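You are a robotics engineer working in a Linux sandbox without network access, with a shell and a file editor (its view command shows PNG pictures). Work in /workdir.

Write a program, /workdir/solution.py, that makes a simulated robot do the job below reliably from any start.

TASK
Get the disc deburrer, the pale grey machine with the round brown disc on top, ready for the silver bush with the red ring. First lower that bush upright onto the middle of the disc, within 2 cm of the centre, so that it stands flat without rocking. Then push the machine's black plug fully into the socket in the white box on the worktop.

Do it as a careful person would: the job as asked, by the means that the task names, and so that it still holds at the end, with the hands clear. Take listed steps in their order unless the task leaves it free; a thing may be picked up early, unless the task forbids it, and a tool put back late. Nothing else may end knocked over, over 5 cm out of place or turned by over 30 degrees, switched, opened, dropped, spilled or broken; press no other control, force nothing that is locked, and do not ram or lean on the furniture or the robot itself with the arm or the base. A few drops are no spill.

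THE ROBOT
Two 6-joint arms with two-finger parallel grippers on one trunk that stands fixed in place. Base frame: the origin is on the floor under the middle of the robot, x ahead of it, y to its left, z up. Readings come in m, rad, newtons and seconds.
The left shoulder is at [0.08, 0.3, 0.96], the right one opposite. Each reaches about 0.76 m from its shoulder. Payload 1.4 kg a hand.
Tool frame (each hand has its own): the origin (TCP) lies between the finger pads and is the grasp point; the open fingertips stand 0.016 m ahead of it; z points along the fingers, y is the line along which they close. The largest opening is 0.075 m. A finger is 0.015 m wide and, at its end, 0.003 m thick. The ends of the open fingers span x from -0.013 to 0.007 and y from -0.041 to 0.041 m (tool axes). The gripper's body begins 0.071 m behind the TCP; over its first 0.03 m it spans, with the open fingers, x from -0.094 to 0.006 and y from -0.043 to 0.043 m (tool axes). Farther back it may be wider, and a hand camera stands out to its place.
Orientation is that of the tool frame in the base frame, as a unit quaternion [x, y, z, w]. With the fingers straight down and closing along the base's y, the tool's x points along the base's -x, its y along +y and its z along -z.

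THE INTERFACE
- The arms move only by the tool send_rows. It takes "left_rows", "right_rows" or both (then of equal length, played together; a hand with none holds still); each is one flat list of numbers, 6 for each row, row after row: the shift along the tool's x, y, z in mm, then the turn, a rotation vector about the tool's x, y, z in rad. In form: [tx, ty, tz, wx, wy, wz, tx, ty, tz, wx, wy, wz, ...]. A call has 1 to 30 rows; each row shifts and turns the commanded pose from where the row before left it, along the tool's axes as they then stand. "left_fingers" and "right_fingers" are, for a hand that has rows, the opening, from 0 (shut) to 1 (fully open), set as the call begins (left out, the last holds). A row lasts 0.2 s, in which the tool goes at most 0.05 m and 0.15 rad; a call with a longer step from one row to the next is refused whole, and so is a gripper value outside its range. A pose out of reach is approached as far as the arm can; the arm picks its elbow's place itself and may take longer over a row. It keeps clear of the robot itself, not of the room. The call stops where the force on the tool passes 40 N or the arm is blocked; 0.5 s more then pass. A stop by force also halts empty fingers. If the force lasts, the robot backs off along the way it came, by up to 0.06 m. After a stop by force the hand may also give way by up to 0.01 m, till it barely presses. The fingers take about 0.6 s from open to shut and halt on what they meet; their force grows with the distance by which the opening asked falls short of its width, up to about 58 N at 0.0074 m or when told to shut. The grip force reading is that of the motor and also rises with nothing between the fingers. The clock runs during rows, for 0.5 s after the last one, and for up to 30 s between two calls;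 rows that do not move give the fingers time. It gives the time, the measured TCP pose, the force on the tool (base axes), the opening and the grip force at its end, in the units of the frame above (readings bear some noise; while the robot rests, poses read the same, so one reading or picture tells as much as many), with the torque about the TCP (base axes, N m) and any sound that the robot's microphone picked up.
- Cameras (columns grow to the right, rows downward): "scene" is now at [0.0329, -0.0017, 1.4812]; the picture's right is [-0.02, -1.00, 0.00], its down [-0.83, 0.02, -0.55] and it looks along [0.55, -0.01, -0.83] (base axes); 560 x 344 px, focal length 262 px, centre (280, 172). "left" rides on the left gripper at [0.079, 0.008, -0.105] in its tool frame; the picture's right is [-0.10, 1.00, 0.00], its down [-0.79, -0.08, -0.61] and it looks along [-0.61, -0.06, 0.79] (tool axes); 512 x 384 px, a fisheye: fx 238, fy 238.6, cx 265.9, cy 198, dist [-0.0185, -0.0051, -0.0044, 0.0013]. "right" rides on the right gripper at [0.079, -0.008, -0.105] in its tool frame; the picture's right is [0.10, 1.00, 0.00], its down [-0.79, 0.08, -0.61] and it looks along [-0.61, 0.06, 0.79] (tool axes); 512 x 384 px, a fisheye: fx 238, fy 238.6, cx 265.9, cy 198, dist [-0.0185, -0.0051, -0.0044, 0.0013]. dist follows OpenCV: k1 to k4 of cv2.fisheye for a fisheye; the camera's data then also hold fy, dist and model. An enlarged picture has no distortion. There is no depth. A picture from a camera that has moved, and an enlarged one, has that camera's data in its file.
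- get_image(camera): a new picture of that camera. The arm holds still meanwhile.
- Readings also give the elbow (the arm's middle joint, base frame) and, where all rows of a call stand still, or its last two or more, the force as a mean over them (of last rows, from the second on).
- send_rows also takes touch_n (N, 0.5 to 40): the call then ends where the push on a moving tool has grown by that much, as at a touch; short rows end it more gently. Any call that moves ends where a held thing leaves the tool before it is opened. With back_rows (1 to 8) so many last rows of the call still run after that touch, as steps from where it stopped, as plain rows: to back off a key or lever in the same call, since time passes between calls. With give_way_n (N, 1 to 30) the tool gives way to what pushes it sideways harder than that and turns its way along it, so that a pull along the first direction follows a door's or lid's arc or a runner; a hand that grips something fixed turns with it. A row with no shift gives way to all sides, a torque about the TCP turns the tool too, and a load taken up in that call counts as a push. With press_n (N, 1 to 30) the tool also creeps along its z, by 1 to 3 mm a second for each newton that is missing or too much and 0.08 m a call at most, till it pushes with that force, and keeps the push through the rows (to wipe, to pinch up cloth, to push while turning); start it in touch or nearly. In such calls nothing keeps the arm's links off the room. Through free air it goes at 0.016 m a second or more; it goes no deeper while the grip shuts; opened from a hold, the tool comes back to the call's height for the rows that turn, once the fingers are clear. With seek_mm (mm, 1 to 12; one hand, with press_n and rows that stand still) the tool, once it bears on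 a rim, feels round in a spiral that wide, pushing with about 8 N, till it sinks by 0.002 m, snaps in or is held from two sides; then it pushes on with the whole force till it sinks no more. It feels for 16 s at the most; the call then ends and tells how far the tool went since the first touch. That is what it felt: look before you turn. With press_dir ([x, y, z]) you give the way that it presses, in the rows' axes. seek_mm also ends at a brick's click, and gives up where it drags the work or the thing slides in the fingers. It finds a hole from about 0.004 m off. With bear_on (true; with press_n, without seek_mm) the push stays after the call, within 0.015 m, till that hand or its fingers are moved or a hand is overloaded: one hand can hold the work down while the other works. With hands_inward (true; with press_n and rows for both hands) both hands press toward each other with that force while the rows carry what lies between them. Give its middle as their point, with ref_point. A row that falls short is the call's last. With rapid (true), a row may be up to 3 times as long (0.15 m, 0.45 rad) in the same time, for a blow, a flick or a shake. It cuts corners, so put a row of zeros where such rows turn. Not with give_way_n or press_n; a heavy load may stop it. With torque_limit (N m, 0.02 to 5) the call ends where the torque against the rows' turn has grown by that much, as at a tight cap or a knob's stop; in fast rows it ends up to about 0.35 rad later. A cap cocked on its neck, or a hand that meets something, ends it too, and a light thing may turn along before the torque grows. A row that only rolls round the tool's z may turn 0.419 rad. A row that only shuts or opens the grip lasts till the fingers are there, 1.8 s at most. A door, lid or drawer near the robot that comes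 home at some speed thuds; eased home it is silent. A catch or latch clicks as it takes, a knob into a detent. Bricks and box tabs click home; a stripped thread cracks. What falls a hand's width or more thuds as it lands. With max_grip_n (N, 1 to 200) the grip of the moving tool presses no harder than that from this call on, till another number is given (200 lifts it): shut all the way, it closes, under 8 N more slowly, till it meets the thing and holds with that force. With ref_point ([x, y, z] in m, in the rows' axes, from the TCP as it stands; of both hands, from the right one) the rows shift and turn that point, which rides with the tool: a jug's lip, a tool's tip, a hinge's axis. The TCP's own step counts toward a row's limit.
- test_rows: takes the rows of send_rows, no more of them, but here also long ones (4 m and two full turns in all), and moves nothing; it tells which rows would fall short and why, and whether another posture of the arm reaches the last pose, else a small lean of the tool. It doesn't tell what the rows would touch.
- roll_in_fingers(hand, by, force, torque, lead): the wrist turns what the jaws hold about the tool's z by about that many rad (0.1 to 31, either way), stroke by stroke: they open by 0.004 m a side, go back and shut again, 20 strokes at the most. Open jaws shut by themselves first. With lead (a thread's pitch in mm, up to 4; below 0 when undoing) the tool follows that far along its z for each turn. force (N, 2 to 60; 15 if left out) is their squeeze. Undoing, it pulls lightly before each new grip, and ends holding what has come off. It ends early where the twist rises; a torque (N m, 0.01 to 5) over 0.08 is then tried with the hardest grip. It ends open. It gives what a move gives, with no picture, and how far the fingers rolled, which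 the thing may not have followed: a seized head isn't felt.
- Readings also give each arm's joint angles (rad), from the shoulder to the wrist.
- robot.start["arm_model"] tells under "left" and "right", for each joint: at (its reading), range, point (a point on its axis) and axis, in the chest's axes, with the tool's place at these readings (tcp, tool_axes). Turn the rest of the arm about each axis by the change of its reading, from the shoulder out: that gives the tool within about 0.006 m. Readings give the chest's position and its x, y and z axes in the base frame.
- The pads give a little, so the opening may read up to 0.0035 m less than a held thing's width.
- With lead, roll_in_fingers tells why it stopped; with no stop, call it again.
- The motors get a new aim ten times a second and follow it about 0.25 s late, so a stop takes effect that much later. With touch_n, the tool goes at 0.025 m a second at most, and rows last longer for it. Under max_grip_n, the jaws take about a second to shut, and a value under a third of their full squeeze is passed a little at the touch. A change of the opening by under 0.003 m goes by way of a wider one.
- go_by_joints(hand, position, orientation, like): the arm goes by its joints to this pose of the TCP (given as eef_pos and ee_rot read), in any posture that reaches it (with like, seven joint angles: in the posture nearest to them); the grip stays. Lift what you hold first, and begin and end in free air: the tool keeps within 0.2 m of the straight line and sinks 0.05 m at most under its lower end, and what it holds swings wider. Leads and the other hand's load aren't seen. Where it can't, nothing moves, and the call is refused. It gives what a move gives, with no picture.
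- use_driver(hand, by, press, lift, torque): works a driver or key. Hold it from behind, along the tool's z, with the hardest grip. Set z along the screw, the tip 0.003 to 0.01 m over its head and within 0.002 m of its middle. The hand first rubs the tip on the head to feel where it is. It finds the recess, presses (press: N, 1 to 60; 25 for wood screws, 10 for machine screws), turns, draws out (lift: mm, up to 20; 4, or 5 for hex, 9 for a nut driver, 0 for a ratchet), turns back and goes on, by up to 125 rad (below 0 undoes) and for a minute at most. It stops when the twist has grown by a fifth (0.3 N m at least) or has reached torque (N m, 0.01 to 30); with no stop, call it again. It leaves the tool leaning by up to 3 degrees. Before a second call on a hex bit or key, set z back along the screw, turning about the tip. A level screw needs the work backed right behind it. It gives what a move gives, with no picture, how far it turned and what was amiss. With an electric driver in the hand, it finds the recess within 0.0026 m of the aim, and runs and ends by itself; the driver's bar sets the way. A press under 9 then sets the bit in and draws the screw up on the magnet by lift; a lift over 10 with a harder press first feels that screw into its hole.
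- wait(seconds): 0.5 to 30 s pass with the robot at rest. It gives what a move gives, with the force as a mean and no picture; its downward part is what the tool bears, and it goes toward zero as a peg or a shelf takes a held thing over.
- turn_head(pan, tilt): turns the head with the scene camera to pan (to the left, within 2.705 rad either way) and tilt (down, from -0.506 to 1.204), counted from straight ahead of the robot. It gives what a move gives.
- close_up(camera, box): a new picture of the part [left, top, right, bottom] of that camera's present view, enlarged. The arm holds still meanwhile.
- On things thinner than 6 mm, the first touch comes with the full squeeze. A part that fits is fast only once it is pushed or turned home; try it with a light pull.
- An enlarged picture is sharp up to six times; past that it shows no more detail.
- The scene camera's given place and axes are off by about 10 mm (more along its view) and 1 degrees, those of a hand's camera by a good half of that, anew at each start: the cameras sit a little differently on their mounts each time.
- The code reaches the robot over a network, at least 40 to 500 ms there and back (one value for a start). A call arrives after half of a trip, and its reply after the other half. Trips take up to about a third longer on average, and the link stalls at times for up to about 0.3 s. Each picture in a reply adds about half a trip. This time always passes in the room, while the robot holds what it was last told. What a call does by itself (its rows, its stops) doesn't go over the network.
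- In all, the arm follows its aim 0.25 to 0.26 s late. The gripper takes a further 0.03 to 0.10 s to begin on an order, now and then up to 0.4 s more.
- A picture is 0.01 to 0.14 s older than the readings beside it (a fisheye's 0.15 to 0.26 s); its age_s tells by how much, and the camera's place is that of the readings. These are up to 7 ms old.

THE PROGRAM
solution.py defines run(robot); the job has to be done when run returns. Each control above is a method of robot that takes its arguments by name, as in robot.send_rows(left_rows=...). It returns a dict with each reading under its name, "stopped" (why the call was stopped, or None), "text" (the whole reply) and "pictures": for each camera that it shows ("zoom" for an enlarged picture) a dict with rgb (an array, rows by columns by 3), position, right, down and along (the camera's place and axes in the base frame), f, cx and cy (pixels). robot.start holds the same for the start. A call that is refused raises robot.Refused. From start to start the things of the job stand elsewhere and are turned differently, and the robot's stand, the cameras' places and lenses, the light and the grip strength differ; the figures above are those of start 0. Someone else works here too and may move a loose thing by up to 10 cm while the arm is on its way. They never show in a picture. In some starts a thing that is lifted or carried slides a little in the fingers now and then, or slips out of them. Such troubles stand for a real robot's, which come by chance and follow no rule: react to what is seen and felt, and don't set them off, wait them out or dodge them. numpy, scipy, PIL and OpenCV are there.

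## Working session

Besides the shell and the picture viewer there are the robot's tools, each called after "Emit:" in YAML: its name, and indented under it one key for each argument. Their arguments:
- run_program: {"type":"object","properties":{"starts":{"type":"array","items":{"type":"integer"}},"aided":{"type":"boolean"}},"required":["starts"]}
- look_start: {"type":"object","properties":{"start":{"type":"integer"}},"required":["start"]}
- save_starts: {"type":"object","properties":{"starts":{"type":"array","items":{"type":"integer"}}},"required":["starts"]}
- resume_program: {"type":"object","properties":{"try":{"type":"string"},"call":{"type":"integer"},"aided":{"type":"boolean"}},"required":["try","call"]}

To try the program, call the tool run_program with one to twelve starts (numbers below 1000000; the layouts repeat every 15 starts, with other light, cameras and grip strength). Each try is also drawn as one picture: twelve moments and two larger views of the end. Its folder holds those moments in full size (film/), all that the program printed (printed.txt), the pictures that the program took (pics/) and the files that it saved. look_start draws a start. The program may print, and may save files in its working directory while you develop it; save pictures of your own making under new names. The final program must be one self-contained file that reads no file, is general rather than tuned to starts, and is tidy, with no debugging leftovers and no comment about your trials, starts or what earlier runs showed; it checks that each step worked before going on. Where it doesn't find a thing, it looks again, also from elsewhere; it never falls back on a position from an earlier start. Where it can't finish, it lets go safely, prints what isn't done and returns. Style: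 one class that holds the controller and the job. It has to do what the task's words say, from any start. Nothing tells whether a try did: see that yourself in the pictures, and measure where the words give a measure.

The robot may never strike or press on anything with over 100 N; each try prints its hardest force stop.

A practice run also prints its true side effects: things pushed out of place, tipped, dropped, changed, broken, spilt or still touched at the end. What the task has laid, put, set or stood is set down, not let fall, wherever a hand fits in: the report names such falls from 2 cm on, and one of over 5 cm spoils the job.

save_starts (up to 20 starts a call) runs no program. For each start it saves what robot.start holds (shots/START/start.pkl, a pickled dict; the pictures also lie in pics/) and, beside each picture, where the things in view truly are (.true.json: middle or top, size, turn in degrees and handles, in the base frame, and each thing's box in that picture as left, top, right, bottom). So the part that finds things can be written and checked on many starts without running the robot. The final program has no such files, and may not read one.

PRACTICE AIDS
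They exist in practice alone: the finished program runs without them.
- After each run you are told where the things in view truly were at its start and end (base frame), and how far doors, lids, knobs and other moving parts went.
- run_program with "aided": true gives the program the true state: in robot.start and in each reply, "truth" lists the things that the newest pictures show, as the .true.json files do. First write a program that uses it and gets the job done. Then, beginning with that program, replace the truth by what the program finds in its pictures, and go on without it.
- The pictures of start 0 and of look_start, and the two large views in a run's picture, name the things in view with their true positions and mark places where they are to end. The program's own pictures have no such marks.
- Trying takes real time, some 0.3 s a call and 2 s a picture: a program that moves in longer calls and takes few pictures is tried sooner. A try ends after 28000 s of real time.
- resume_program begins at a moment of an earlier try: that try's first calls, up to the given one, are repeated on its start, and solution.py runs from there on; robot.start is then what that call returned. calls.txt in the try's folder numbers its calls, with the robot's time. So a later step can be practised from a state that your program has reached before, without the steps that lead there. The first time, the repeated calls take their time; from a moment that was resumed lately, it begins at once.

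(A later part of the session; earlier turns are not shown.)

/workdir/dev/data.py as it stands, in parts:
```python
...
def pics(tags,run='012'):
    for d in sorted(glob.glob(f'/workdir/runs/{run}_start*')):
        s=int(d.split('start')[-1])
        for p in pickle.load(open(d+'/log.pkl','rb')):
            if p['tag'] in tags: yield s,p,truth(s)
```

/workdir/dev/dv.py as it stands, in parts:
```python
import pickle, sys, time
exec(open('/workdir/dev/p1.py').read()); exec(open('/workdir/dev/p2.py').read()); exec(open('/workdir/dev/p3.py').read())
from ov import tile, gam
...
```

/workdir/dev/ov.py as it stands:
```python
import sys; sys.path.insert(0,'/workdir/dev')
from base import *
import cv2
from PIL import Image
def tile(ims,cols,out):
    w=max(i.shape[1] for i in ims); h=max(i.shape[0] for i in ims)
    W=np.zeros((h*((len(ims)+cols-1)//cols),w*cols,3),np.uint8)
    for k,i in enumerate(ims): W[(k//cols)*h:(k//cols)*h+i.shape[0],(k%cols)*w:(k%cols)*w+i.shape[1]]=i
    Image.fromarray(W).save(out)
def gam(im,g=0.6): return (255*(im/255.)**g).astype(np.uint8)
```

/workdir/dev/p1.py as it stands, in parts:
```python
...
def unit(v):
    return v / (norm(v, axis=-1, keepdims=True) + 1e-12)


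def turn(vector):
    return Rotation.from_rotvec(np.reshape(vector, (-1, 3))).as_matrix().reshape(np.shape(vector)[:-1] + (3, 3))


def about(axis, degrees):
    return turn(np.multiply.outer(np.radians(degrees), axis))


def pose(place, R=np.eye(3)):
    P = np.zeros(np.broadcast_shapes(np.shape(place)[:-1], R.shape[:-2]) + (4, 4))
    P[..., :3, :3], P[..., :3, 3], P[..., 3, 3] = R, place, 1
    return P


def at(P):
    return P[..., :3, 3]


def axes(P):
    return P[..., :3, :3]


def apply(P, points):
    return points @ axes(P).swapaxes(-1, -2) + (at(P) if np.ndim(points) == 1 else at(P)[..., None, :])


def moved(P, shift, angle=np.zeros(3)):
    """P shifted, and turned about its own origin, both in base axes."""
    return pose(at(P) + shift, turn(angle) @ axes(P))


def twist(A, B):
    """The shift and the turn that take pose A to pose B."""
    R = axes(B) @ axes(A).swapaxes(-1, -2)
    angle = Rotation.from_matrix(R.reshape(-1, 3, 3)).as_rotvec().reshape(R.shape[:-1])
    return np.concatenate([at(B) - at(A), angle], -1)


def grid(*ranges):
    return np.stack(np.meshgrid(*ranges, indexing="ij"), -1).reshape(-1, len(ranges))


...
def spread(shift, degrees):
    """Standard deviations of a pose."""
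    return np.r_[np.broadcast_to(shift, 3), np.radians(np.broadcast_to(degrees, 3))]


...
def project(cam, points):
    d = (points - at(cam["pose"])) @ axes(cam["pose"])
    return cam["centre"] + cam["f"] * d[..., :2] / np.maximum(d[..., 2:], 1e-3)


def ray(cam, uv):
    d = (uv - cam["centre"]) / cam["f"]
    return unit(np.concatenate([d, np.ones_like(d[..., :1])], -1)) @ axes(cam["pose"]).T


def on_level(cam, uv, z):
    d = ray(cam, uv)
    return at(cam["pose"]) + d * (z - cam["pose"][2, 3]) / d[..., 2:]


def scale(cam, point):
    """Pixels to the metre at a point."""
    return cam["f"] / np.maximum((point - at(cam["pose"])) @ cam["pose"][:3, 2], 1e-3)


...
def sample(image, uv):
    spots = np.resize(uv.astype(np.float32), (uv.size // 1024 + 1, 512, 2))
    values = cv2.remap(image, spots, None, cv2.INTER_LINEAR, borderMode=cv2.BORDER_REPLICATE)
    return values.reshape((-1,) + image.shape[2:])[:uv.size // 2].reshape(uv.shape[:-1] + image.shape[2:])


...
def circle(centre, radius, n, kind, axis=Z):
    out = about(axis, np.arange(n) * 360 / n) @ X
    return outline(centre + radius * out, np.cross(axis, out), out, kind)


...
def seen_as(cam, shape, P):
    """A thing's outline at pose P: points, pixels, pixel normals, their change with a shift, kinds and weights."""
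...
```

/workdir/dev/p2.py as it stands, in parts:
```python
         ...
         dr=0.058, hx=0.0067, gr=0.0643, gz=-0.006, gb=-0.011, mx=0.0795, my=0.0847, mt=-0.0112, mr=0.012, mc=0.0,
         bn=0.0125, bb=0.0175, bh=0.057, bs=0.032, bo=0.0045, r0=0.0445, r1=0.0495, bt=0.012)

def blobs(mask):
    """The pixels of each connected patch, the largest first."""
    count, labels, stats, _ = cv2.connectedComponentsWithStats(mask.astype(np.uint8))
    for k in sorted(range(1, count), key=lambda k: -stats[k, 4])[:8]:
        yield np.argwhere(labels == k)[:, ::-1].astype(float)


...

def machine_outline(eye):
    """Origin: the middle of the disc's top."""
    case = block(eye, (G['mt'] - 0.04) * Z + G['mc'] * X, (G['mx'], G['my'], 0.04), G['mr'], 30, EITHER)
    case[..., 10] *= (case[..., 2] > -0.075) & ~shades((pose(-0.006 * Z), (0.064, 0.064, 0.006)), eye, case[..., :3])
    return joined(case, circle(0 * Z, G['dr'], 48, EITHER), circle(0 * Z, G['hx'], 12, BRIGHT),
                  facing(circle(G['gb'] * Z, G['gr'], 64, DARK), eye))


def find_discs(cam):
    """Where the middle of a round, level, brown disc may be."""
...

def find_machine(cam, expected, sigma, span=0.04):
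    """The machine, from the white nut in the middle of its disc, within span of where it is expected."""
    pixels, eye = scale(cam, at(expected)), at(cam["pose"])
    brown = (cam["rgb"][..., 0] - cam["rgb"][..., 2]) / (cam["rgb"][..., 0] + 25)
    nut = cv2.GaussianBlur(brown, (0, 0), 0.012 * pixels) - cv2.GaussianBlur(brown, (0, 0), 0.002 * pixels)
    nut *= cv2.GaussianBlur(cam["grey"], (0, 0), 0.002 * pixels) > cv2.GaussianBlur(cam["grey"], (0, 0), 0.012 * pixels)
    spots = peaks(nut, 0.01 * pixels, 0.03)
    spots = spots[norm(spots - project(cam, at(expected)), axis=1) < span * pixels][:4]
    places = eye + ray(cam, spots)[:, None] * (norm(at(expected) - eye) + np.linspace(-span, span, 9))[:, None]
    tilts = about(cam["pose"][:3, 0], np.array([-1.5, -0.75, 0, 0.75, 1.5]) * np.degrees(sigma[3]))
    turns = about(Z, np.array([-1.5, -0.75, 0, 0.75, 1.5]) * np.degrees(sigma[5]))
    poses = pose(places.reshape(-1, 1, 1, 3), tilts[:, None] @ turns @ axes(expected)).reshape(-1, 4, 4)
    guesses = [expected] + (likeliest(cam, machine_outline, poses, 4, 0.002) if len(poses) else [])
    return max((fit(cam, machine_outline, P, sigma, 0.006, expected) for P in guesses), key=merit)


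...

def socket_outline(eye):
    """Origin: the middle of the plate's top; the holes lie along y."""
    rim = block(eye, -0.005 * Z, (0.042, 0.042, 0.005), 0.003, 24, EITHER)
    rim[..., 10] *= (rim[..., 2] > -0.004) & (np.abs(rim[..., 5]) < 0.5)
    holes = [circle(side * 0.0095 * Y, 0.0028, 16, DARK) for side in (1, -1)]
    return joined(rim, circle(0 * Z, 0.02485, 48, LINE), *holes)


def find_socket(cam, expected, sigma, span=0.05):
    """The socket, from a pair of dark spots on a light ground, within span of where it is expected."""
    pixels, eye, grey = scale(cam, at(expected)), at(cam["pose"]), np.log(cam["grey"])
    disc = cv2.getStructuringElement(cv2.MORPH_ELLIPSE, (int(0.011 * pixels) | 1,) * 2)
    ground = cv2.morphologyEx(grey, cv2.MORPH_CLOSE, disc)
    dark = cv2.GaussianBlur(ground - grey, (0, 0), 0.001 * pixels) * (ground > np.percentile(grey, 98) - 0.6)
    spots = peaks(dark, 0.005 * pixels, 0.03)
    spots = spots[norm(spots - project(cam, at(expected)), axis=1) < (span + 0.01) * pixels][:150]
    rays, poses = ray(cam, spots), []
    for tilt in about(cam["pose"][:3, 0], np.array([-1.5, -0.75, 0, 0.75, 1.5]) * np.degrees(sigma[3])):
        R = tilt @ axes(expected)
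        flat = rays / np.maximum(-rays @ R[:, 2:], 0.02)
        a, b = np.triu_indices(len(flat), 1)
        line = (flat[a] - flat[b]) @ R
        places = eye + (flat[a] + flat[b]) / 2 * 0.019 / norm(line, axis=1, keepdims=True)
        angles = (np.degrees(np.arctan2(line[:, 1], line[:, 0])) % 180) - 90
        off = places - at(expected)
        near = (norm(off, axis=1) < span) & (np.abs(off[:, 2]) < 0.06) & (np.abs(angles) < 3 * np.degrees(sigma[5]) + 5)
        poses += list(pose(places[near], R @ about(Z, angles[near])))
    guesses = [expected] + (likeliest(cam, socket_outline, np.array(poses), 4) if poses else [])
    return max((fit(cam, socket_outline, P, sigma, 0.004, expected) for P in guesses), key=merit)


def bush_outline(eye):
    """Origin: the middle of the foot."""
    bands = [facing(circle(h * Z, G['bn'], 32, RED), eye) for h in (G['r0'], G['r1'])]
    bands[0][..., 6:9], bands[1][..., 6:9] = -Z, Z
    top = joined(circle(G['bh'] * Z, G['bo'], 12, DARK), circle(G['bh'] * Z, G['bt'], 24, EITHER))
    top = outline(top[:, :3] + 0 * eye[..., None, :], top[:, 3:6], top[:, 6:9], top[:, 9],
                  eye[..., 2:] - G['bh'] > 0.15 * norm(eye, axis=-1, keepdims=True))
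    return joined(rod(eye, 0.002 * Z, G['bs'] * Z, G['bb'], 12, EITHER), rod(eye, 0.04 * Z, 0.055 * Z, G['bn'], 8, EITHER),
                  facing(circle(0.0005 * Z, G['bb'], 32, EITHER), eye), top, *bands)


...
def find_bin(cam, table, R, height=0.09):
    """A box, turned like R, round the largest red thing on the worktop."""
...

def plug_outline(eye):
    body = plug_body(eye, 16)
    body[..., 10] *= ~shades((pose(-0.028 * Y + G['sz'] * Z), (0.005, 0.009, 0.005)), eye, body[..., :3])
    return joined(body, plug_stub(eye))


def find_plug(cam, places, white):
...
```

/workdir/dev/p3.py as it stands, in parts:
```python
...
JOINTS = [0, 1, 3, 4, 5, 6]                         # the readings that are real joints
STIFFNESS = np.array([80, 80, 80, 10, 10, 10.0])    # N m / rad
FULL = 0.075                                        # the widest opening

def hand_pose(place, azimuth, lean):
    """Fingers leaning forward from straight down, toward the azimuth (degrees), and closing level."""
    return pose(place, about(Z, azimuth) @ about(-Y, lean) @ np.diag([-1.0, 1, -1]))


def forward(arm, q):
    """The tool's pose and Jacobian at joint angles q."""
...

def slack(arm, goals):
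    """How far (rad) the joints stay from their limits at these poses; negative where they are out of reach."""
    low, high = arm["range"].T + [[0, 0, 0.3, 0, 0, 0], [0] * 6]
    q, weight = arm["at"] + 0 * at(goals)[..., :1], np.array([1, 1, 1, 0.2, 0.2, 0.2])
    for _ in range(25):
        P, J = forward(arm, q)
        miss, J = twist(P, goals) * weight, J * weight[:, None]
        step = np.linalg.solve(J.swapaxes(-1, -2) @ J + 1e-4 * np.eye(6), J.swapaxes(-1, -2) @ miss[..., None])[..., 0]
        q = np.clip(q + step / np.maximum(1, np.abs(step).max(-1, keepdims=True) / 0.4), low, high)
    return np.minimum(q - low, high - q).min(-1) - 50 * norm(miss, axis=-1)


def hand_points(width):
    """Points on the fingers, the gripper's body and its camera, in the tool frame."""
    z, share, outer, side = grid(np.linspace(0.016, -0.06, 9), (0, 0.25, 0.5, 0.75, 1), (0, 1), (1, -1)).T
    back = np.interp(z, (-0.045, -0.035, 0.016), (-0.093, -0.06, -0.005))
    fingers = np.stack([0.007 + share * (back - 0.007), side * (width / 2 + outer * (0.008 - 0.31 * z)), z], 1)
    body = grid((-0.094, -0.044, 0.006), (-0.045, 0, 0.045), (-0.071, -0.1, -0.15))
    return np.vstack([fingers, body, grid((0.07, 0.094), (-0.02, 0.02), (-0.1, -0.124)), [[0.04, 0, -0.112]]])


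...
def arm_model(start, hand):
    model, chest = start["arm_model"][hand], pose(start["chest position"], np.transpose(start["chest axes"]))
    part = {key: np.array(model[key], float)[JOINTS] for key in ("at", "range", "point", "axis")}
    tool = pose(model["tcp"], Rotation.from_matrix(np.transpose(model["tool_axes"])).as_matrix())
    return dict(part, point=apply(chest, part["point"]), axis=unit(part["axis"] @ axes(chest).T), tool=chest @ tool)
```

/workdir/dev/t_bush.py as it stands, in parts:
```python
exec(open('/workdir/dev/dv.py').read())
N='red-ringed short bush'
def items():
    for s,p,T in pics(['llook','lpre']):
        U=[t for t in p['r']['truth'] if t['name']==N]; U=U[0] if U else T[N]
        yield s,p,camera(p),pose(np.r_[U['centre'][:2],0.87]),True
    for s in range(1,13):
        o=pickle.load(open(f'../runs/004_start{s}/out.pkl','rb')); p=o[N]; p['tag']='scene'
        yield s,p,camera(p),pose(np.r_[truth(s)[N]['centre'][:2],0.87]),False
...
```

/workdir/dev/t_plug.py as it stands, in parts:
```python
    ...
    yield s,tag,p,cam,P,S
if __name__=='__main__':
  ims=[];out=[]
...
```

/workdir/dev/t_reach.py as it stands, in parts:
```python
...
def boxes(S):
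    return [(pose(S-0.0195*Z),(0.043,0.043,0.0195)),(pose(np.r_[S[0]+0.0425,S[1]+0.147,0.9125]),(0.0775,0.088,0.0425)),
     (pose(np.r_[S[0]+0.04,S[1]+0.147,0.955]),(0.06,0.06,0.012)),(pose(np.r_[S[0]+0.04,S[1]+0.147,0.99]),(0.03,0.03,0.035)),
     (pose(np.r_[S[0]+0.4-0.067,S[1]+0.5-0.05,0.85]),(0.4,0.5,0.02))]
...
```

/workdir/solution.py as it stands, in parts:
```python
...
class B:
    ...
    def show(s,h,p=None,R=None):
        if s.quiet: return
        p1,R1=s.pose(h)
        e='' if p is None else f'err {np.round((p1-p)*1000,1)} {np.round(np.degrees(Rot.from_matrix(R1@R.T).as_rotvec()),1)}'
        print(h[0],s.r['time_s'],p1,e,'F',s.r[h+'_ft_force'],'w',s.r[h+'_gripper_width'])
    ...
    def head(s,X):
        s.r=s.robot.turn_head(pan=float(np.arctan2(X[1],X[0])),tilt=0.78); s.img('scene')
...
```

View /workdir/dev/t.png

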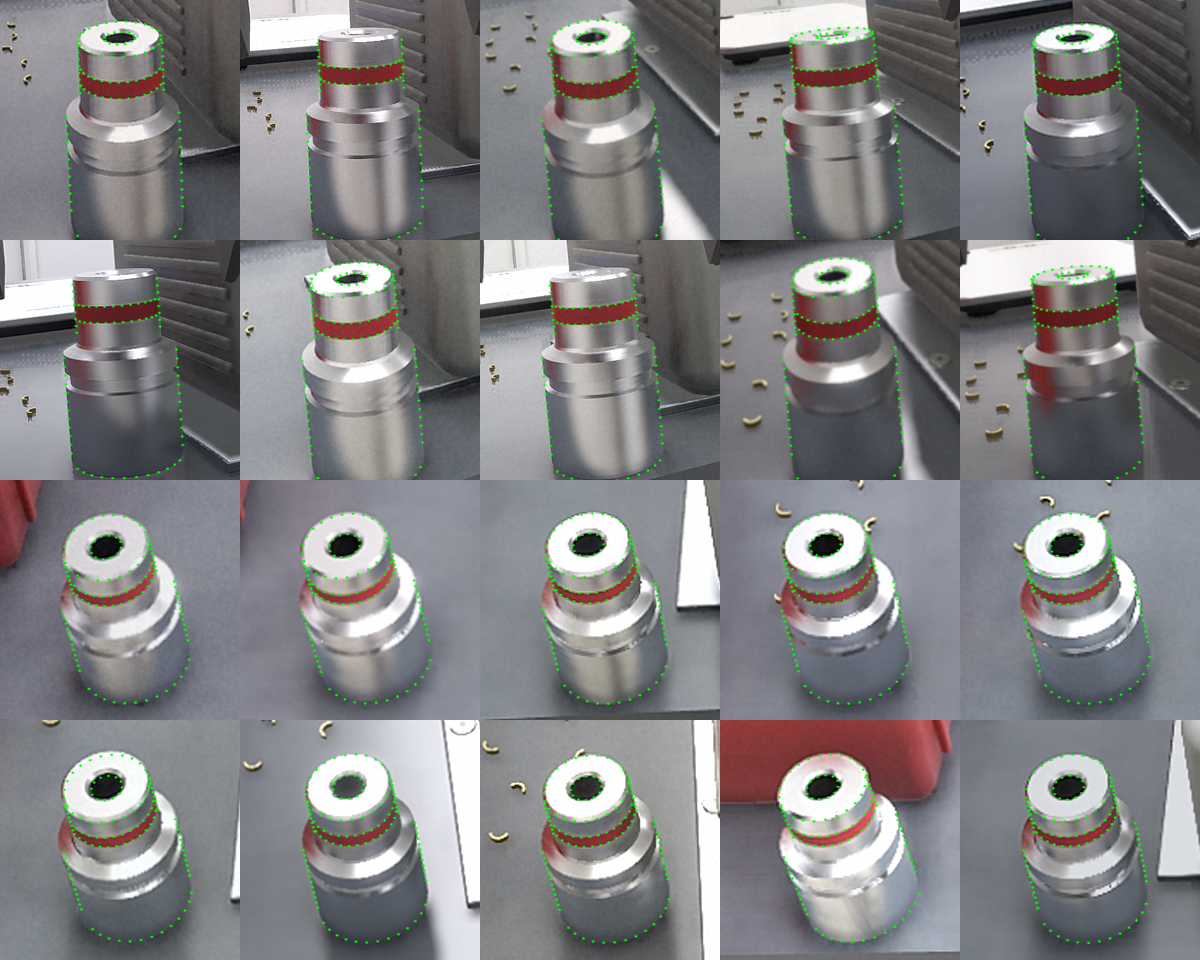

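```bash
cd /workdir/dev; sed -i 's/bn=0.0125, bb=0.0175, bh=0.057, bs=0.032, bo=0.0045, r0=0.0445, r1=0.0495, bt=0.012/bn=0.013, bb=0.0175, bh=0.057, bs=0.032, bo=0.00465, r0=0.0446, r1=0.0495, bt=0.0127/' p2.py
python3 - <<'E'
s=open('/workdir/dev/p3.py').read()
s=s.replace('''def slack(arm, goals):
    """How far (rad) the joints stay from their limits at these poses; negative where they are out of reach."""''','''def solve(arm, goals):
    """Joint angles for these poses, and how far (rad) they stay from their limits: negative where out of reach."""''')
s=s.replace("    return np.minimum(q - low, high - q).min(-1) - 50 * norm(miss, axis=-1)","    return q, np.minimum(q - low, high - q).min(-1) - 50 * norm(miss, axis=-1)")
s=s.replace('''def hand_pose(place, azimuth, lean):
    """Fingers leaning forward from straight down, toward the azimuth (degrees), and closing level."""
    return pose(place, about(Z, azimuth) @ about(-Y, lean) @ np.diag([-1.0, 1, -1]))''','''def hand_pose(place, azimuth, lean, roll=0):
    """Fingers leaning forward from straight down, toward the azimuth; without roll they close level (degrees)."""
    return pose(place, about(Z, azimuth) @ about(X, roll) @ about(-Y, lean) @ np.diag([-1.0, 1, -1]))


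def heading(direction):
    return np.degrees(np.arctan2(direction[..., 1], direction[..., 0]))


def tilt(P):
    return np.degrees(np.arccos(np.clip(P[..., 2, 2], -1, 1)))


def levelled(P):
    """P set upright by the least turn."""
    axis = np.cross(P[..., :3, 2], Z)
    return moved(P, 0, unit(axis) * np.radians(tilt(P))[..., None])''')
s=s.replace('''    z, share, outer, side = grid(np.linspace(0.016, -0.06, 9), (0, 0.25, 0.5, 0.75, 1), (0, 1), (1, -1)).T
    back = np.interp(z, (-0.045, -0.035, 0.016), (-0.093, -0.06, -0.005))
    fingers = np.stack([0.007 + share * (back - 0.007), side * (width / 2 + outer * (0.008 - 0.31 * z)), z], 1)
    body = grid((-0.094, -0.044, 0.006), (-0.045, 0, 0.045), (-0.071, -0.1, -0.15))
    return np.vstack([fingers, body, grid((0.07, 0.094), (-0.02, 0.02), (-0.1, -0.124)), [[0.04, 0, -0.112]]])''','''    z, share, outer, side = grid(np.linspace(0.016, -0.06, 9), (0, 0.33, 0.67, 1), (0, 1), (1, -1)).T
    back = np.interp(z, (-0.045, -0.035, 0.016), (-0.093, -0.06, -0.005))
    fingers = np.stack([0.007 + share * (back - 0.007), side * outer * (0.008 - 0.31 * z), z], 1)
    body = grid((-0.094, -0.044, 0.006), (-0.045, 0, 0.045), (-0.071, -0.1, -0.15))
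    points = np.vstack([fingers, body, grid((0.071, 0.093), (-0.02, 0.02), (-0.101, -0.123)), [[0.04, 0, -0.112]]])
    return points + np.multiply.outer(width, np.outer(np.r_[side, np.zeros(len(points) - len(side))], Y / 2))''')
open('/workdir/dev/p3.py','w').write(s)
E
cat > p4.py <<'E'


class Job:
    """Moves both arms and does the job. Places are given in the frame that the head's camera sees."""

    def __init__(self, robot):
        self.robot, self.now = robot, dict(robot.start)
        self.wide = robot.start["pictures"]["scene"]
        hands = ("left", "right")
        self.arm = {hand: arm_model(robot.start, hand) for hand in hands}
        self.aim = {hand: self.read(hand) for hand in hands}        # the commanded pose
        self.home = dict(self.aim)
        self.fisheye = {hand: robot.start["pictures"][hand] for hand in hands}
        self.mount = {hand: inv(self.read(hand)) @ camera(self.fisheye[hand])["pose"] for hand in hands}
        self.lens_shift = {hand: np.zeros(3) for hand in hands}     # where its camera truly sits on the hand
        self.fault = {hand: np.zeros(9) for hand in hands}          # errors of six joints and of the frame's origin
        self.doubt = {hand: np.diag(np.r_[np.radians([1, 1, 1.5, 3.5, 3, 2.5]), [0.015] * 3] ** 2) for hand in hands}
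        self.boxes = {}

    # ------------------------------------------------------------ moving

    def read(self, hand):
        return pose(self.now[hand + "_eef_pos"], Rotation.from_quat(self.now[hand + "_ee_rot"]).as_matrix())

    def joints(self, hand):
        return np.array(self.now[hand + "_joint angles"])[JOINTS]

    def width(self, hand):
        return self.now[hand + "_gripper_width"]

    def effect(self, hand, q):
        """How the nine errors shift and turn the tool."""
        return np.hstack([forward(self.arm[hand], q)[1], np.eye(6, 3)])

    def where(self, hand):
        """The tool's pose, corrected by what its camera has seen."""
        off = self.effect(hand, self.joints(hand)) @ self.fault[hand]
        return moved(self.read(hand), off[:3], off[3:])

    def send(self, hand, aims, opening=None, **options):
        """Play one row to each of these commanded poses. Tells whether all were played."""
        if opening is not None:
            options[hand + "_fingers"] = float(np.clip(opening / FULL, 0, 1))
        for first in range(0, len(aims), 30):
            part, before = np.array(aims[first:first + 30]), self.joints(hand)
            steps = twist(np.eye(4), inv(np.concatenate([[self.aim[hand]], part[:-1]])) @ part)
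            reply = self.robot.send_rows(**{hand + "_rows": (steps * spread(1000, np.degrees(1))).ravel().tolist()}, **options)
            self.now.update(reply)
            self.doubt[hand] += np.diag(np.r_[0.03 * (self.joints(hand) - before), 0, 0, 0] ** 2)
            if reply["stopped"] or any("out of reach" in key for key in reply):
                self.aim[hand] = self.read(hand)
                return False
            self.aim[hand] = part[-1]
        return True

    def glide(self, hand, aims, speed=0.15, **options):
        """Take the command through these poses on straight lines, easing in and out, and rest."""
        rows = [self.aim[hand]]
        for aim in aims:
            way = twist(rows[-1], aim)
            seconds = 1.5 * max(norm(way[:3]) / speed, norm(way[3:]) / min(0.65, 6 * speed), 0.1)
            share = np.linspace(0, 1, int(seconds / 0.2) + 2)[1:, None]
            share = share ** 2 * (3 - 2 * share)
            rows += list(moved(rows[-1], share * way[:3], share * way[3:]))
        return self.send(hand, rows[1:] + rows[-1:], **options)

    def aim_for(self, hand, goal):
        """The reading at which the tool truly stands at the goal."""
        off = self.effect(hand, solve(self.arm[hand], goal)[0]) @ self.fault[hand]
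        return moved(goal, -off[:3], -off[3:])

    def go(self, hand, *goals, **options):
        return self.glide(hand, [self.aim_for(hand, goal) for goal in goals], **options)

    def settle(self, hand, goal, within=0.0015, tries=6, point=np.zeros(3), speed=0.05):
        """Lead the command beyond the goal till the soft joints have brought a point of the tool there."""
        for done in range(tries + 1):
            miss = twist(self.where(hand) @ pose(point), goal @ pose(point))
            if norm(miss[:3]) < within and norm(miss[3:]) < 0.02:
                return True
            aim = moved(self.aim[hand] @ pose(point), miss[:3], miss[3:]) @ pose(-point)
            if done == tries or norm(at(aim) - at(self.aim_for(hand, goal))) > 0.04 or not self.glide(hand, [aim], speed):
                return False

    def fingers(self, hand, opening, **options):
        self.send(hand, [self.aim[hand]] * 4, opening, **options)
        return self.width(hand)

    def springs(self, hand, force, point):
        """How far the command must lead the tool for a point of it to push with this force."""
        J = forward(self.arm[hand], self.joints(hand))[1]
        return J @ (J.T @ np.r_[force, np.cross(axes(self.read(hand)) @ point, force)] / STIFFNESS)

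    # ------------------------------------------------------------ looking

    def close_up(self, name, low, high, size):
        low, high = np.clip(low, 0, size - 20), np.clip(high, 20, size)
        box = [int(v) for v in np.r_[low, np.maximum(high, low + 20)]]
        return camera(self.robot.close_up(camera=name, box=box)["pictures"]["zoom"])

    def head_view(self, point, span):
        """An enlarged picture from the head, span metres wide round a point."""
        cam = camera(self.wide)
        half = span / 2 * scale(cam, point) * cam["size"] / cam["size"][0]
        return self.close_up("scene", project(cam, point) - half, project(cam, point) + half, cam["size"])

    def face(self, pan, down):
        self.now.update(self.robot.turn_head(pan=float(pan), tilt=float(down)))
        self.wide = self.robot.get_image(camera="scene")["pictures"]["scene"]

    def hand_view(self, hand, points, margin=0.012):
        """An enlarged picture from a hand that takes in these points."""
        lens, shift = self.fisheye[hand], pose(self.lens_shift[hand])
        seen = apply(inv(self.where(hand) @ shift @ self.mount[hand]), np.atleast_2d(points))
        angles = np.arccos(unit(seen)[:, 2:]) * unit(seen[:, :2])
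        uv, pad = [lens["cx"], lens["cy"]] + lens["f"] * angles, lens["f"] * margin / norm(seen, axis=1, keepdims=True)
        low, high = (uv - pad).min(0), (uv + pad).max(0)
        size = np.array(lens["rgb"].shape[1::-1])
        half = np.clip((high - low).max() / 2, 45, 160)
        middle = np.clip((low + high) / 2, half, size - half)
        cam = self.close_up(hand, middle - half, middle + half, size)
        cam["pose"] = self.where(hand) @ shift @ inv(self.read(hand)) @ cam["pose"]
        return cam

    def calibrate(self, hand, side):
        """Find where the camera sits on the hand, from the open fingertips against the light room."""
        for lean, azimuth in ((70, 0), (75, 20), (75, -20), (65, 35)):
            self.go(hand, hand_pose([0.46, side * 0.28, self.table + 0.23], side * azimuth, lean), opening=FULL)
            tips = apply(self.where(hand), grid([0.007], np.array([-1, 1]) * (self.width(hand) / 2 + 0.0015), [0.016]))
            cam = self.hand_view(hand, tips, 0.025)
            spots = [find_fingertip(cam, tip, axes(self.where(hand)) @ [0.4, 0, 1]) for tip in tips]
            if all(spot is not None for spot in spots):
                across = np.array([np.eye(3) - np.outer(d, d) for d in ray(cam, np.array(spots))])
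                eye = np.linalg.solve(across.sum(0), (across @ tips[..., None]).sum(0)[:, 0])
                if norm(across @ (tips - eye)[..., None], axis=1).max() < 0.0015 and norm(eye - at(cam["pose"])) < 0.03:
                    self.lens_shift[hand] = (eye - at(cam["pose"])) @ axes(self.where(hand))
                    return
        raise RuntimeError(f"the {hand} camera does not show the fingertips")

    def bearings(self, hand, cam, finder, known):
        """Correct the hand's pose, and this picture's, by a fixed thing whose pose is known."""
        doubt = self.doubt[hand] + np.diag(np.r_[np.radians([0.1, 0.1, 0.1, 0.4, 0.3, 0.3]), [0.0015] * 3] ** 2)
        before, H = self.where(hand), self.effect(hand, self.joints(hand))
        H[:3] += np.cross(H[3:].T, at(known) - at(before)).T
        sigma = np.sqrt(np.diag(H @ doubt @ H.T)) + spread(0.004, 1)
        found = finder(cam, known, sigma, min(0.08, 2.5 * sigma[:3].max() + 0.01))
        if found["score"] < 0.5 or found["shown"] < 0.3:
            return False
        noise = inv(found["info"] + np.diag(spread(0.1, 30) ** -2.0)) + np.diag(spread(0.0002, 0.3) ** 2)
        gain = doubt @ H.T @ inv(H @ doubt @ H.T + noise)
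        self.fault[hand] += gain @ twist(found["pose"], known)
        self.doubt[hand] = doubt - gain @ H @ doubt
        cam["pose"] = self.where(hand) @ inv(before) @ cam["pose"]
        return True

    def survey(self):
        """Find the machine, the socket and the bin from the head."""
        for pan, down in ((None, None), (0, 0.8), (0.6, 0.8), (-0.6, 0.8), (0, 0.45), (1.2, 0.8), (-1.2, 0.8)):
            if pan is not None:
                self.face(pan, down)
            for disc in find_discs(camera(self.wide)):
                way = disc - 0.05 * Z - self.wide["position"]
                self.face(np.radians(heading(way)), np.arctan2(-way[2], norm(way[:2])))
                if self.survey_round(disc):
                    return
        raise RuntimeError("the deburrer and its socket are not to be seen")

    def survey_round(self, disc):
        whole = self.head_view(disc - 0.05 * Z, 0.8)
        socket = find_socket(whole, pose(disc - 0.057 * Z), spread((0.3, 0.3, 0.03), (1.5, 1.5, 30)), 0.3)
        if socket["score"] < 0.3:
            return False
        socket = find_socket(self.head_view(at(socket["pose"]), 0.25), socket["pose"], spread(0.02, (1.5, 1.5, 5)), 0.03)
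        if socket["score"] < 0.55:
            return False
        self.socket = levelled(socket["pose"])
        self.table, R = self.socket[2, 3] - 0.039, axes(self.socket)
        cam = self.head_view(disc - 0.03 * Z, 0.4)
        disc = on_level(cam, project(cam, disc), self.table + 0.096)
        machine = find_machine(cam, pose(disc, R), spread((0.02, 0.02, 0.002), (1, 1, 3)), 0.03)
        if machine["score"] < 0.5:
            return False
        self.machine = levelled(machine["pose"])
        self.boxes = dict(table=(pose([*at(self.machine)[:2], self.table - 0.05]), (0.11, 0.6, 0.05)),
                          socket=(self.socket @ pose(-0.0195 * Z), (0.042, 0.042, 0.0195)),
                          case=(self.machine @ pose(-0.0535 * Z), (0.08, 0.085, 0.0425)),
                          disc=(self.machine @ pose(-0.005 * Z), (0.06, 0.06, 0.005)))
        self.boxes.update(zip(["bin"], find_bin(whole, self.table, R)))
        return True

    def raise_hand(self, hand):
        self.glide(hand, [hand_pose(at(self.home[hand]) + [-0.025, 0, 0.095], 0, 15)])

    def park(self, hand):
        """Take a hand back over the things, to beside its place at the start."""
        here = self.where(hand)
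        side = np.sign(self.home[hand][1, 3])
        clear = hand_pose([0.42, side * 0.3, self.table + 0.22], 0, 50)
        self.go(hand, moved(here, max(0, self.table + 0.2 - here[2, 3]) * Z - 0.04 * unit(here[:3, 2] * [1, 1, 0])), clear)
E
cat >> p2.py <<'E'


def find_fingertip(cam, tip, direction):
    """The pixel where a dark finger ends, near the tip's expected place."""
    uv, pixels = project(cam, tip), scale(cam, tip)
    along = unit(project(cam, tip + 0.001 * direction) - uv)
    off = norm(np.dstack(np.indices(cam["grey"].shape)[::-1]) - uv, axis=2) / pixels
    dark, light = np.percentile(cam["grey"][off < 0.022], [2, 70])
    for finger in blobs((cam["grey"] < (dark + light) / 2) & (off < 0.04) & (light > 2 * dark)):
        end = finger[finger @ along > (finger @ along).max() - 0.001 * pixels]
        return end.mean(0) + along * ((end @ along).max() - end.mean(0) @ along)
E
cat > devtail.py <<'E'


# ================= dev only
import pickle as _pk, time as _tm
np.set_printoptions(precision=1, suppress=True, linewidth=170)
_LOG = []
_PICS = []
def _mm(t): return np.round(t * [1000, 1000, 1000, 57.3, 57.3, 57.3][:len(t)], 1)
_camera = camera
def camera(p):
    c = _camera(p); c['raw'] = p['rgb']; return c
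_fit = fit
def _logged(name):
    f = globals()[name]
    def g(cam, *a, **k):
        r = f(cam, *a, **k)
        if not any(cam['raw'] is p for p in _PICS): _PICS.append(cam['raw'])
        _LOG.append(dict(fn=name, pic=[cam['raw'] is p for p in _PICS].index(True), cam={k: cam[k] for k in ('pose', 'f', 'centre', 'screens')},
                         args=[x if not (isinstance(x, np.ndarray) and x.size > 200000) else None for x in a], kw=k, out=r, t=_JOB[0].now['time_s'], truth=_JOB[0].now.get('truth'), tag=_JOB[0].tag))
        return r
    globals()[name] = g
for _n in ('find_socket', 'find_machine', 'find_bush', 'find_plug', 'find_held_plug'):
    if _n in globals(): _logged(_n)
_JOB = [None]
class Dev(Job):
    tag = ''
    def __init__(s, robot):
        _JOB[0] = s; s.lines = []; s.moves = []; super().__init__(robot)
    def say(s, *a, loud=False):
        line = '%5.1f ' % s.now['time_s'] + ' '.join(str(x) for x in a)
        s.lines.append(line)
        if loud: print(line)
    def send(s, hand, aims, opening=None, **o):
        ok = super().send(hand, aims, opening, **o)
        s.moves.append((hand, s.aim[hand], s.read(hand), s.where(hand), s.joints(hand), s.now[hand + '_ft_force'], s.width(hand), s.now['time_s']))
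        if not ok or 'hear' in s.now['text'] or 'sound' in s.now['text']: s.say('SEND', hand, ok, s.now['stopped'], [l for l in s.now['text'].split('\n') if 'reach' in l or 'sound' in l or 'hear' in l or 'command' in l], loud=True)
        return ok
    def settle(s, hand, goal, *a, **k):
        n = len(s.moves); ok = super().settle(hand, goal, *a, **k)
        s.say('settle', hand, ok, len(s.moves) - n, _mm(twist(goal, s.where(hand))), 'lead', _mm(twist(s.read(hand), s.aim[hand])))
        return ok
    def bearings(s, hand, cam, finder, known):
        b = s.where(hand); ok = super().bearings(hand, cam, finder, known)
        s.say('bearings', hand, ok, '%.2f %.2f' % (_LOG[-1]['out']['score'], _LOG[-1]['out']['shown']), _mm(twist(b, s.where(hand))))
        return ok
    def true(s, name='disc deburrer plug'):
        T = {t['name']: t for t in s.now.get('truth', [])}
        if name in T:
            ref = s.T0['socket' if 'plug' in name else 'abrasive disc']['centre']; t = T[name]
            return 'TRUE %s yaw %s tilt %s' % (np.round((np.array(t['centre']) - [ref[0], ref[1], 0.909 if 'plug' in name else 0.87]) * 1000), t.get('yaw'), t.get('tilt'))
        return ''
    def close_up(s, name, low, high, size):
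        low, high = np.clip(low, 0, size - 20), np.clip(high, 20, size)
        r = s.robot.close_up(camera=name, box=[int(v) for v in np.r_[low, np.maximum(high, low + 20)]])
        if 'truth' in r: s.now['truth'] = r['truth']
        return camera(r['pictures']['zoom'])
    def snap(s, cam, tag):
        _PICS.append(cam['raw']); _LOG.append(dict(fn='snap', pic=len(_PICS) - 1, cam={k: cam[k] for k in ('pose', 'f', 'centre', 'screens')}, args=[], kw={}, out=None, t=s.now['time_s'], truth=s.now.get('truth'), tag=tag))
    def dump(s):
        state = {k: v for k, v in s.__dict__.items() if k not in ('robot', 'now')}
        _pk.dump(dict(log=_LOG, pics=_PICS, state=state), open('log.pkl', 'wb'))
        open('lines.txt', 'w').write('\n'.join(s.lines) + '\n')
def run(robot):
    job = Dev(robot)
    job.T0 = {t['name']: t for t in robot.start.get('truth', [])}
    try:
        main(job)
    finally:
        job.dump()
E
cat > mk.sh <<'E'
#!/bin/bash
# usage: mk.sh < "def main(job)" : dev build
cd /workdir/dev; cat p1.py p2.py p3.py p4.py $(ls p5.py p6.py 2>/dev/null) devtail.py - > /workdir/solution.py; python3 -m py_compile /workdir/solution.py
E
cat > show.py <<'E'
# show.py run_dir [fn substr] [first:last] : tiles the logged fits
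exec(open('/workdir/dev/dv.py').read())
import glob
SH=dict(find_socket='socket_outline',find_machine='machine_outline',find_bush='bush_outline',find_plug='plug_outline',find_held_plug='held_outline')
def load(d): return pickle.load(open(glob.glob('/workdir/runs/'+d)[0]+'/log.pkl','rb'))
def camof(L,e):
    c=e['cam']; R=axes(c['pose'])
    cam=camera(dict(rgb=L['pics'][e['pic']],right=R[:,0],down=R[:,1],along=R[:,2],position=at(c['pose']),f=c['f'],cx=c['centre'][0],cy=c['centre'][1])); cam['screens']=c['screens']; return cam
def picture(L,k,size=360,marks=True):
    rgb=L['pics'][k]; im=gam(rgb,0.7).copy(); txt=''
    for e in L['log']:
        if e['pic']!=k: continue
        o=e['out']; o=o[0][0] if isinstance(o,tuple) else o
        txt=txt or '%d t%.0f %s'%(k,e['t'],e['tag'])
        if o and o['pose'] is not None:
            txt+=' %s%.2f'%(e['fn'][5],o['score'])
            _,uv,_,_,_,w,_=seen_as(camof(L,e),globals()[SH[e['fn']]],o['pose'])
            for q in uv[w>0]*marks: cv2.circle(im,tuple(int(round(x*16)) for x in q),16,(0,255,0) if e['fn'] in('find_socket','find_machine') else (255,0,255),-1,cv2.LINE_AA,4)
    if rgb.shape[0]!=344: im=im[::-1,::-1]
    im=cv2.resize(im,None,fx=size/im.shape[1],fy=size/im.shape[1],interpolation=cv2.INTER_AREA).copy()
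    cv2.putText(im,txt,(3,14),0,0.45,(0,0,0),3); cv2.putText(im,txt,(3,14),0,0.45,(255,255,0),1)
    return im
if __name__=='__main__':
    ims=[]; size=int(sys.argv[1])
    for spec in sys.argv[2:]:
        d,_,sel=spec.partition('@'); L=load(d); ks=list(range(len(L['pics'])))
        if sel: ks=eval('ks[%s]'%sel) if ':' in sel else [ks[int(i)] for i in sel.split(',')]
        ims+=[picture(L,k,size) for k in ks]
    tile(ims,max(1,min(len(ims),1300//size)),'/workdir/dev/t.png')
E
cat > exp1.py <<'E'
def plug_look(job, tag):
    h='right'; job.tag=tag
    cam=job.hand_view(h, np.vstack([apply(job.socket, grid((-0.042,0.042),(-0.042,0.042),[0])), at(job.plug)+grid((-.03,.03),(-.03,.03),(-.012,.012))]),0.01)
    job.bearings(h,cam,find_socket,job.socket)
    return cam
def find(job,cam,centre,span,z):
    cam['screens']=[job.boxes['socket'],job.boxes['case']]
    white=np.median(sample(cam['rgb'],project(cam,apply(job.socket,0.033*about(Z,np.arange(12)*30)@X))),0)
    F,n=find_plug(cam,grid(np.arange(-span,span,0.003)+centre[0],np.arange(-span,span,0.003)+centre[1],[z]),white)
    f=F[0]
    if f['pose'] is not None:
        job.say('plug %.2f'%f['score'],_mm(at(f['pose'])-at(job.socket)-0.0103*Z),'yaw %.0f tilt %.0f'%(heading(f['pose'][:3,0]),tilt(f['pose'])),job.true(),loud=True)
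    return f['pose']
def main(job):
    h='right'
    job.survey(); S=at(job.socket)
    cam=job.head_view(S+0.05*X,0.3); job.plug=find(job,cam,S+0.09*X,0.08,job.table+0.0312)
    job.raise_hand(h); job.calibrate(h,-1); job.say('lens',_mm(job.lens_shift[h]))
    job.go(h,hand_pose(S+[-0.01,-0.03,0.13],0,42))
    cam=job.hand_view(h,S,0.11); job.bearings(h,cam,find_socket,job.socket)
    e=heading(-job.plug[:3,1]); az,lean,kind=PLAN[round(e/6)*6] if round(e/6)*6 in PLAN else min(PLAN.items(),key=lambda kv:abs(kv[0]-e))[1]
    u=about(Z,az)@X
    job.go(h,hand_pose(at(job.plug)+0.06*Z-0.02*u,az,lean),opening=0.066)
    job.plug=find(job,plug_look(job,'pre'),at(job.plug),0.06,job.table+0.0312)
    c=at(job.plug)-0.003*u+0.011*Z+(-0.0065*job.plug[:3,1] if kind=='B' else 0)
    g=hand_pose(c,az,lean)
    job.go(h,moved(g,0.035*Z),opening=0.066 if kind=='B' else 0.056); job.settle(h,moved(g,0.035*Z),0.002,3)
    job.plug=find(job,plug_look(job,'near'),at(job.plug),0.06,job.table+0.0312)
    c=at(job.plug)-0.003*u+0.011*Z+(-0.0065*job.plug[:3,1] if kind=='B' else 0)
    g=hand_pose(c,az,lean)
    job.settle(h,g)
    job.snap(plug_look(job,'at'),'at'); job.say(job.true(),loud=True)
    w=job.fingers(h,0,max_grip_n=20); w=job.fingers(h,0); job.snap(plug_look(job,'grip'),'grip'); job.say('width',w,job.true(),loud=True)
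    H=inv(job.where(h))@job.plug
    job.go(h,moved(g,0.02*Z-0.005*u),moved(g,0.055*Z-0.015*u),speed=0.06); job.snap(plug_look(job,'lift'),'lift'); job.say('lift',job.width(h),job.true(),loud=True)
    for az2 in TURNS[kind]:
        T=pose(S+[-0.0,0,0.0312],about(Z,az2-az)@axes(levelled(job.plug)))
        g=T@inv(H)
        job.go(h,moved(g,0.02*Z),speed=0.08); job.plug2=T; 
        cam=job.hand_view(h,np.vstack([apply(job.socket, grid((-0.042,0.042),(-0.042,0.042),[0])),at(T)+0.04*Z])); job.tag='over%d'%az2; job.bearings(h,cam,find_socket,job.socket)
        job.say('over',az2,_mm(twist(moved(g,0.02*Z),job.where(h))),job.now['right_ft_force'],job.true(),loud=True)
    job.settle(h,moved(g,-0.003*Z),tries=3)
    job.plug=T; job.snap(plug_look(job,'down'),'down'); job.say('down',job.true(),loud=True)
    job.fingers(h,0.068); job.snap(plug_look(job,'open'),'open'); job.say('open',job.true(),loud=True)
    job.go(h,moved(g,0.04*Z),speed=0.06); job.now.update(job.robot.wait(seconds=3))
    find(job,plug_look(job,'left'),at(T),0.04,S[2]+0.0312)
PLAN={-78:(12,42,'B'),-167:(13,35,'A'),137:(0,38,'D'),-99:(0,48,'B'),24:(24,35,'A')}
TURNS=dict(B=[10,40,70],A=[0],D=[0,-25])
E
bash mk.sh < exp1.py
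```

```text
(no output)
```

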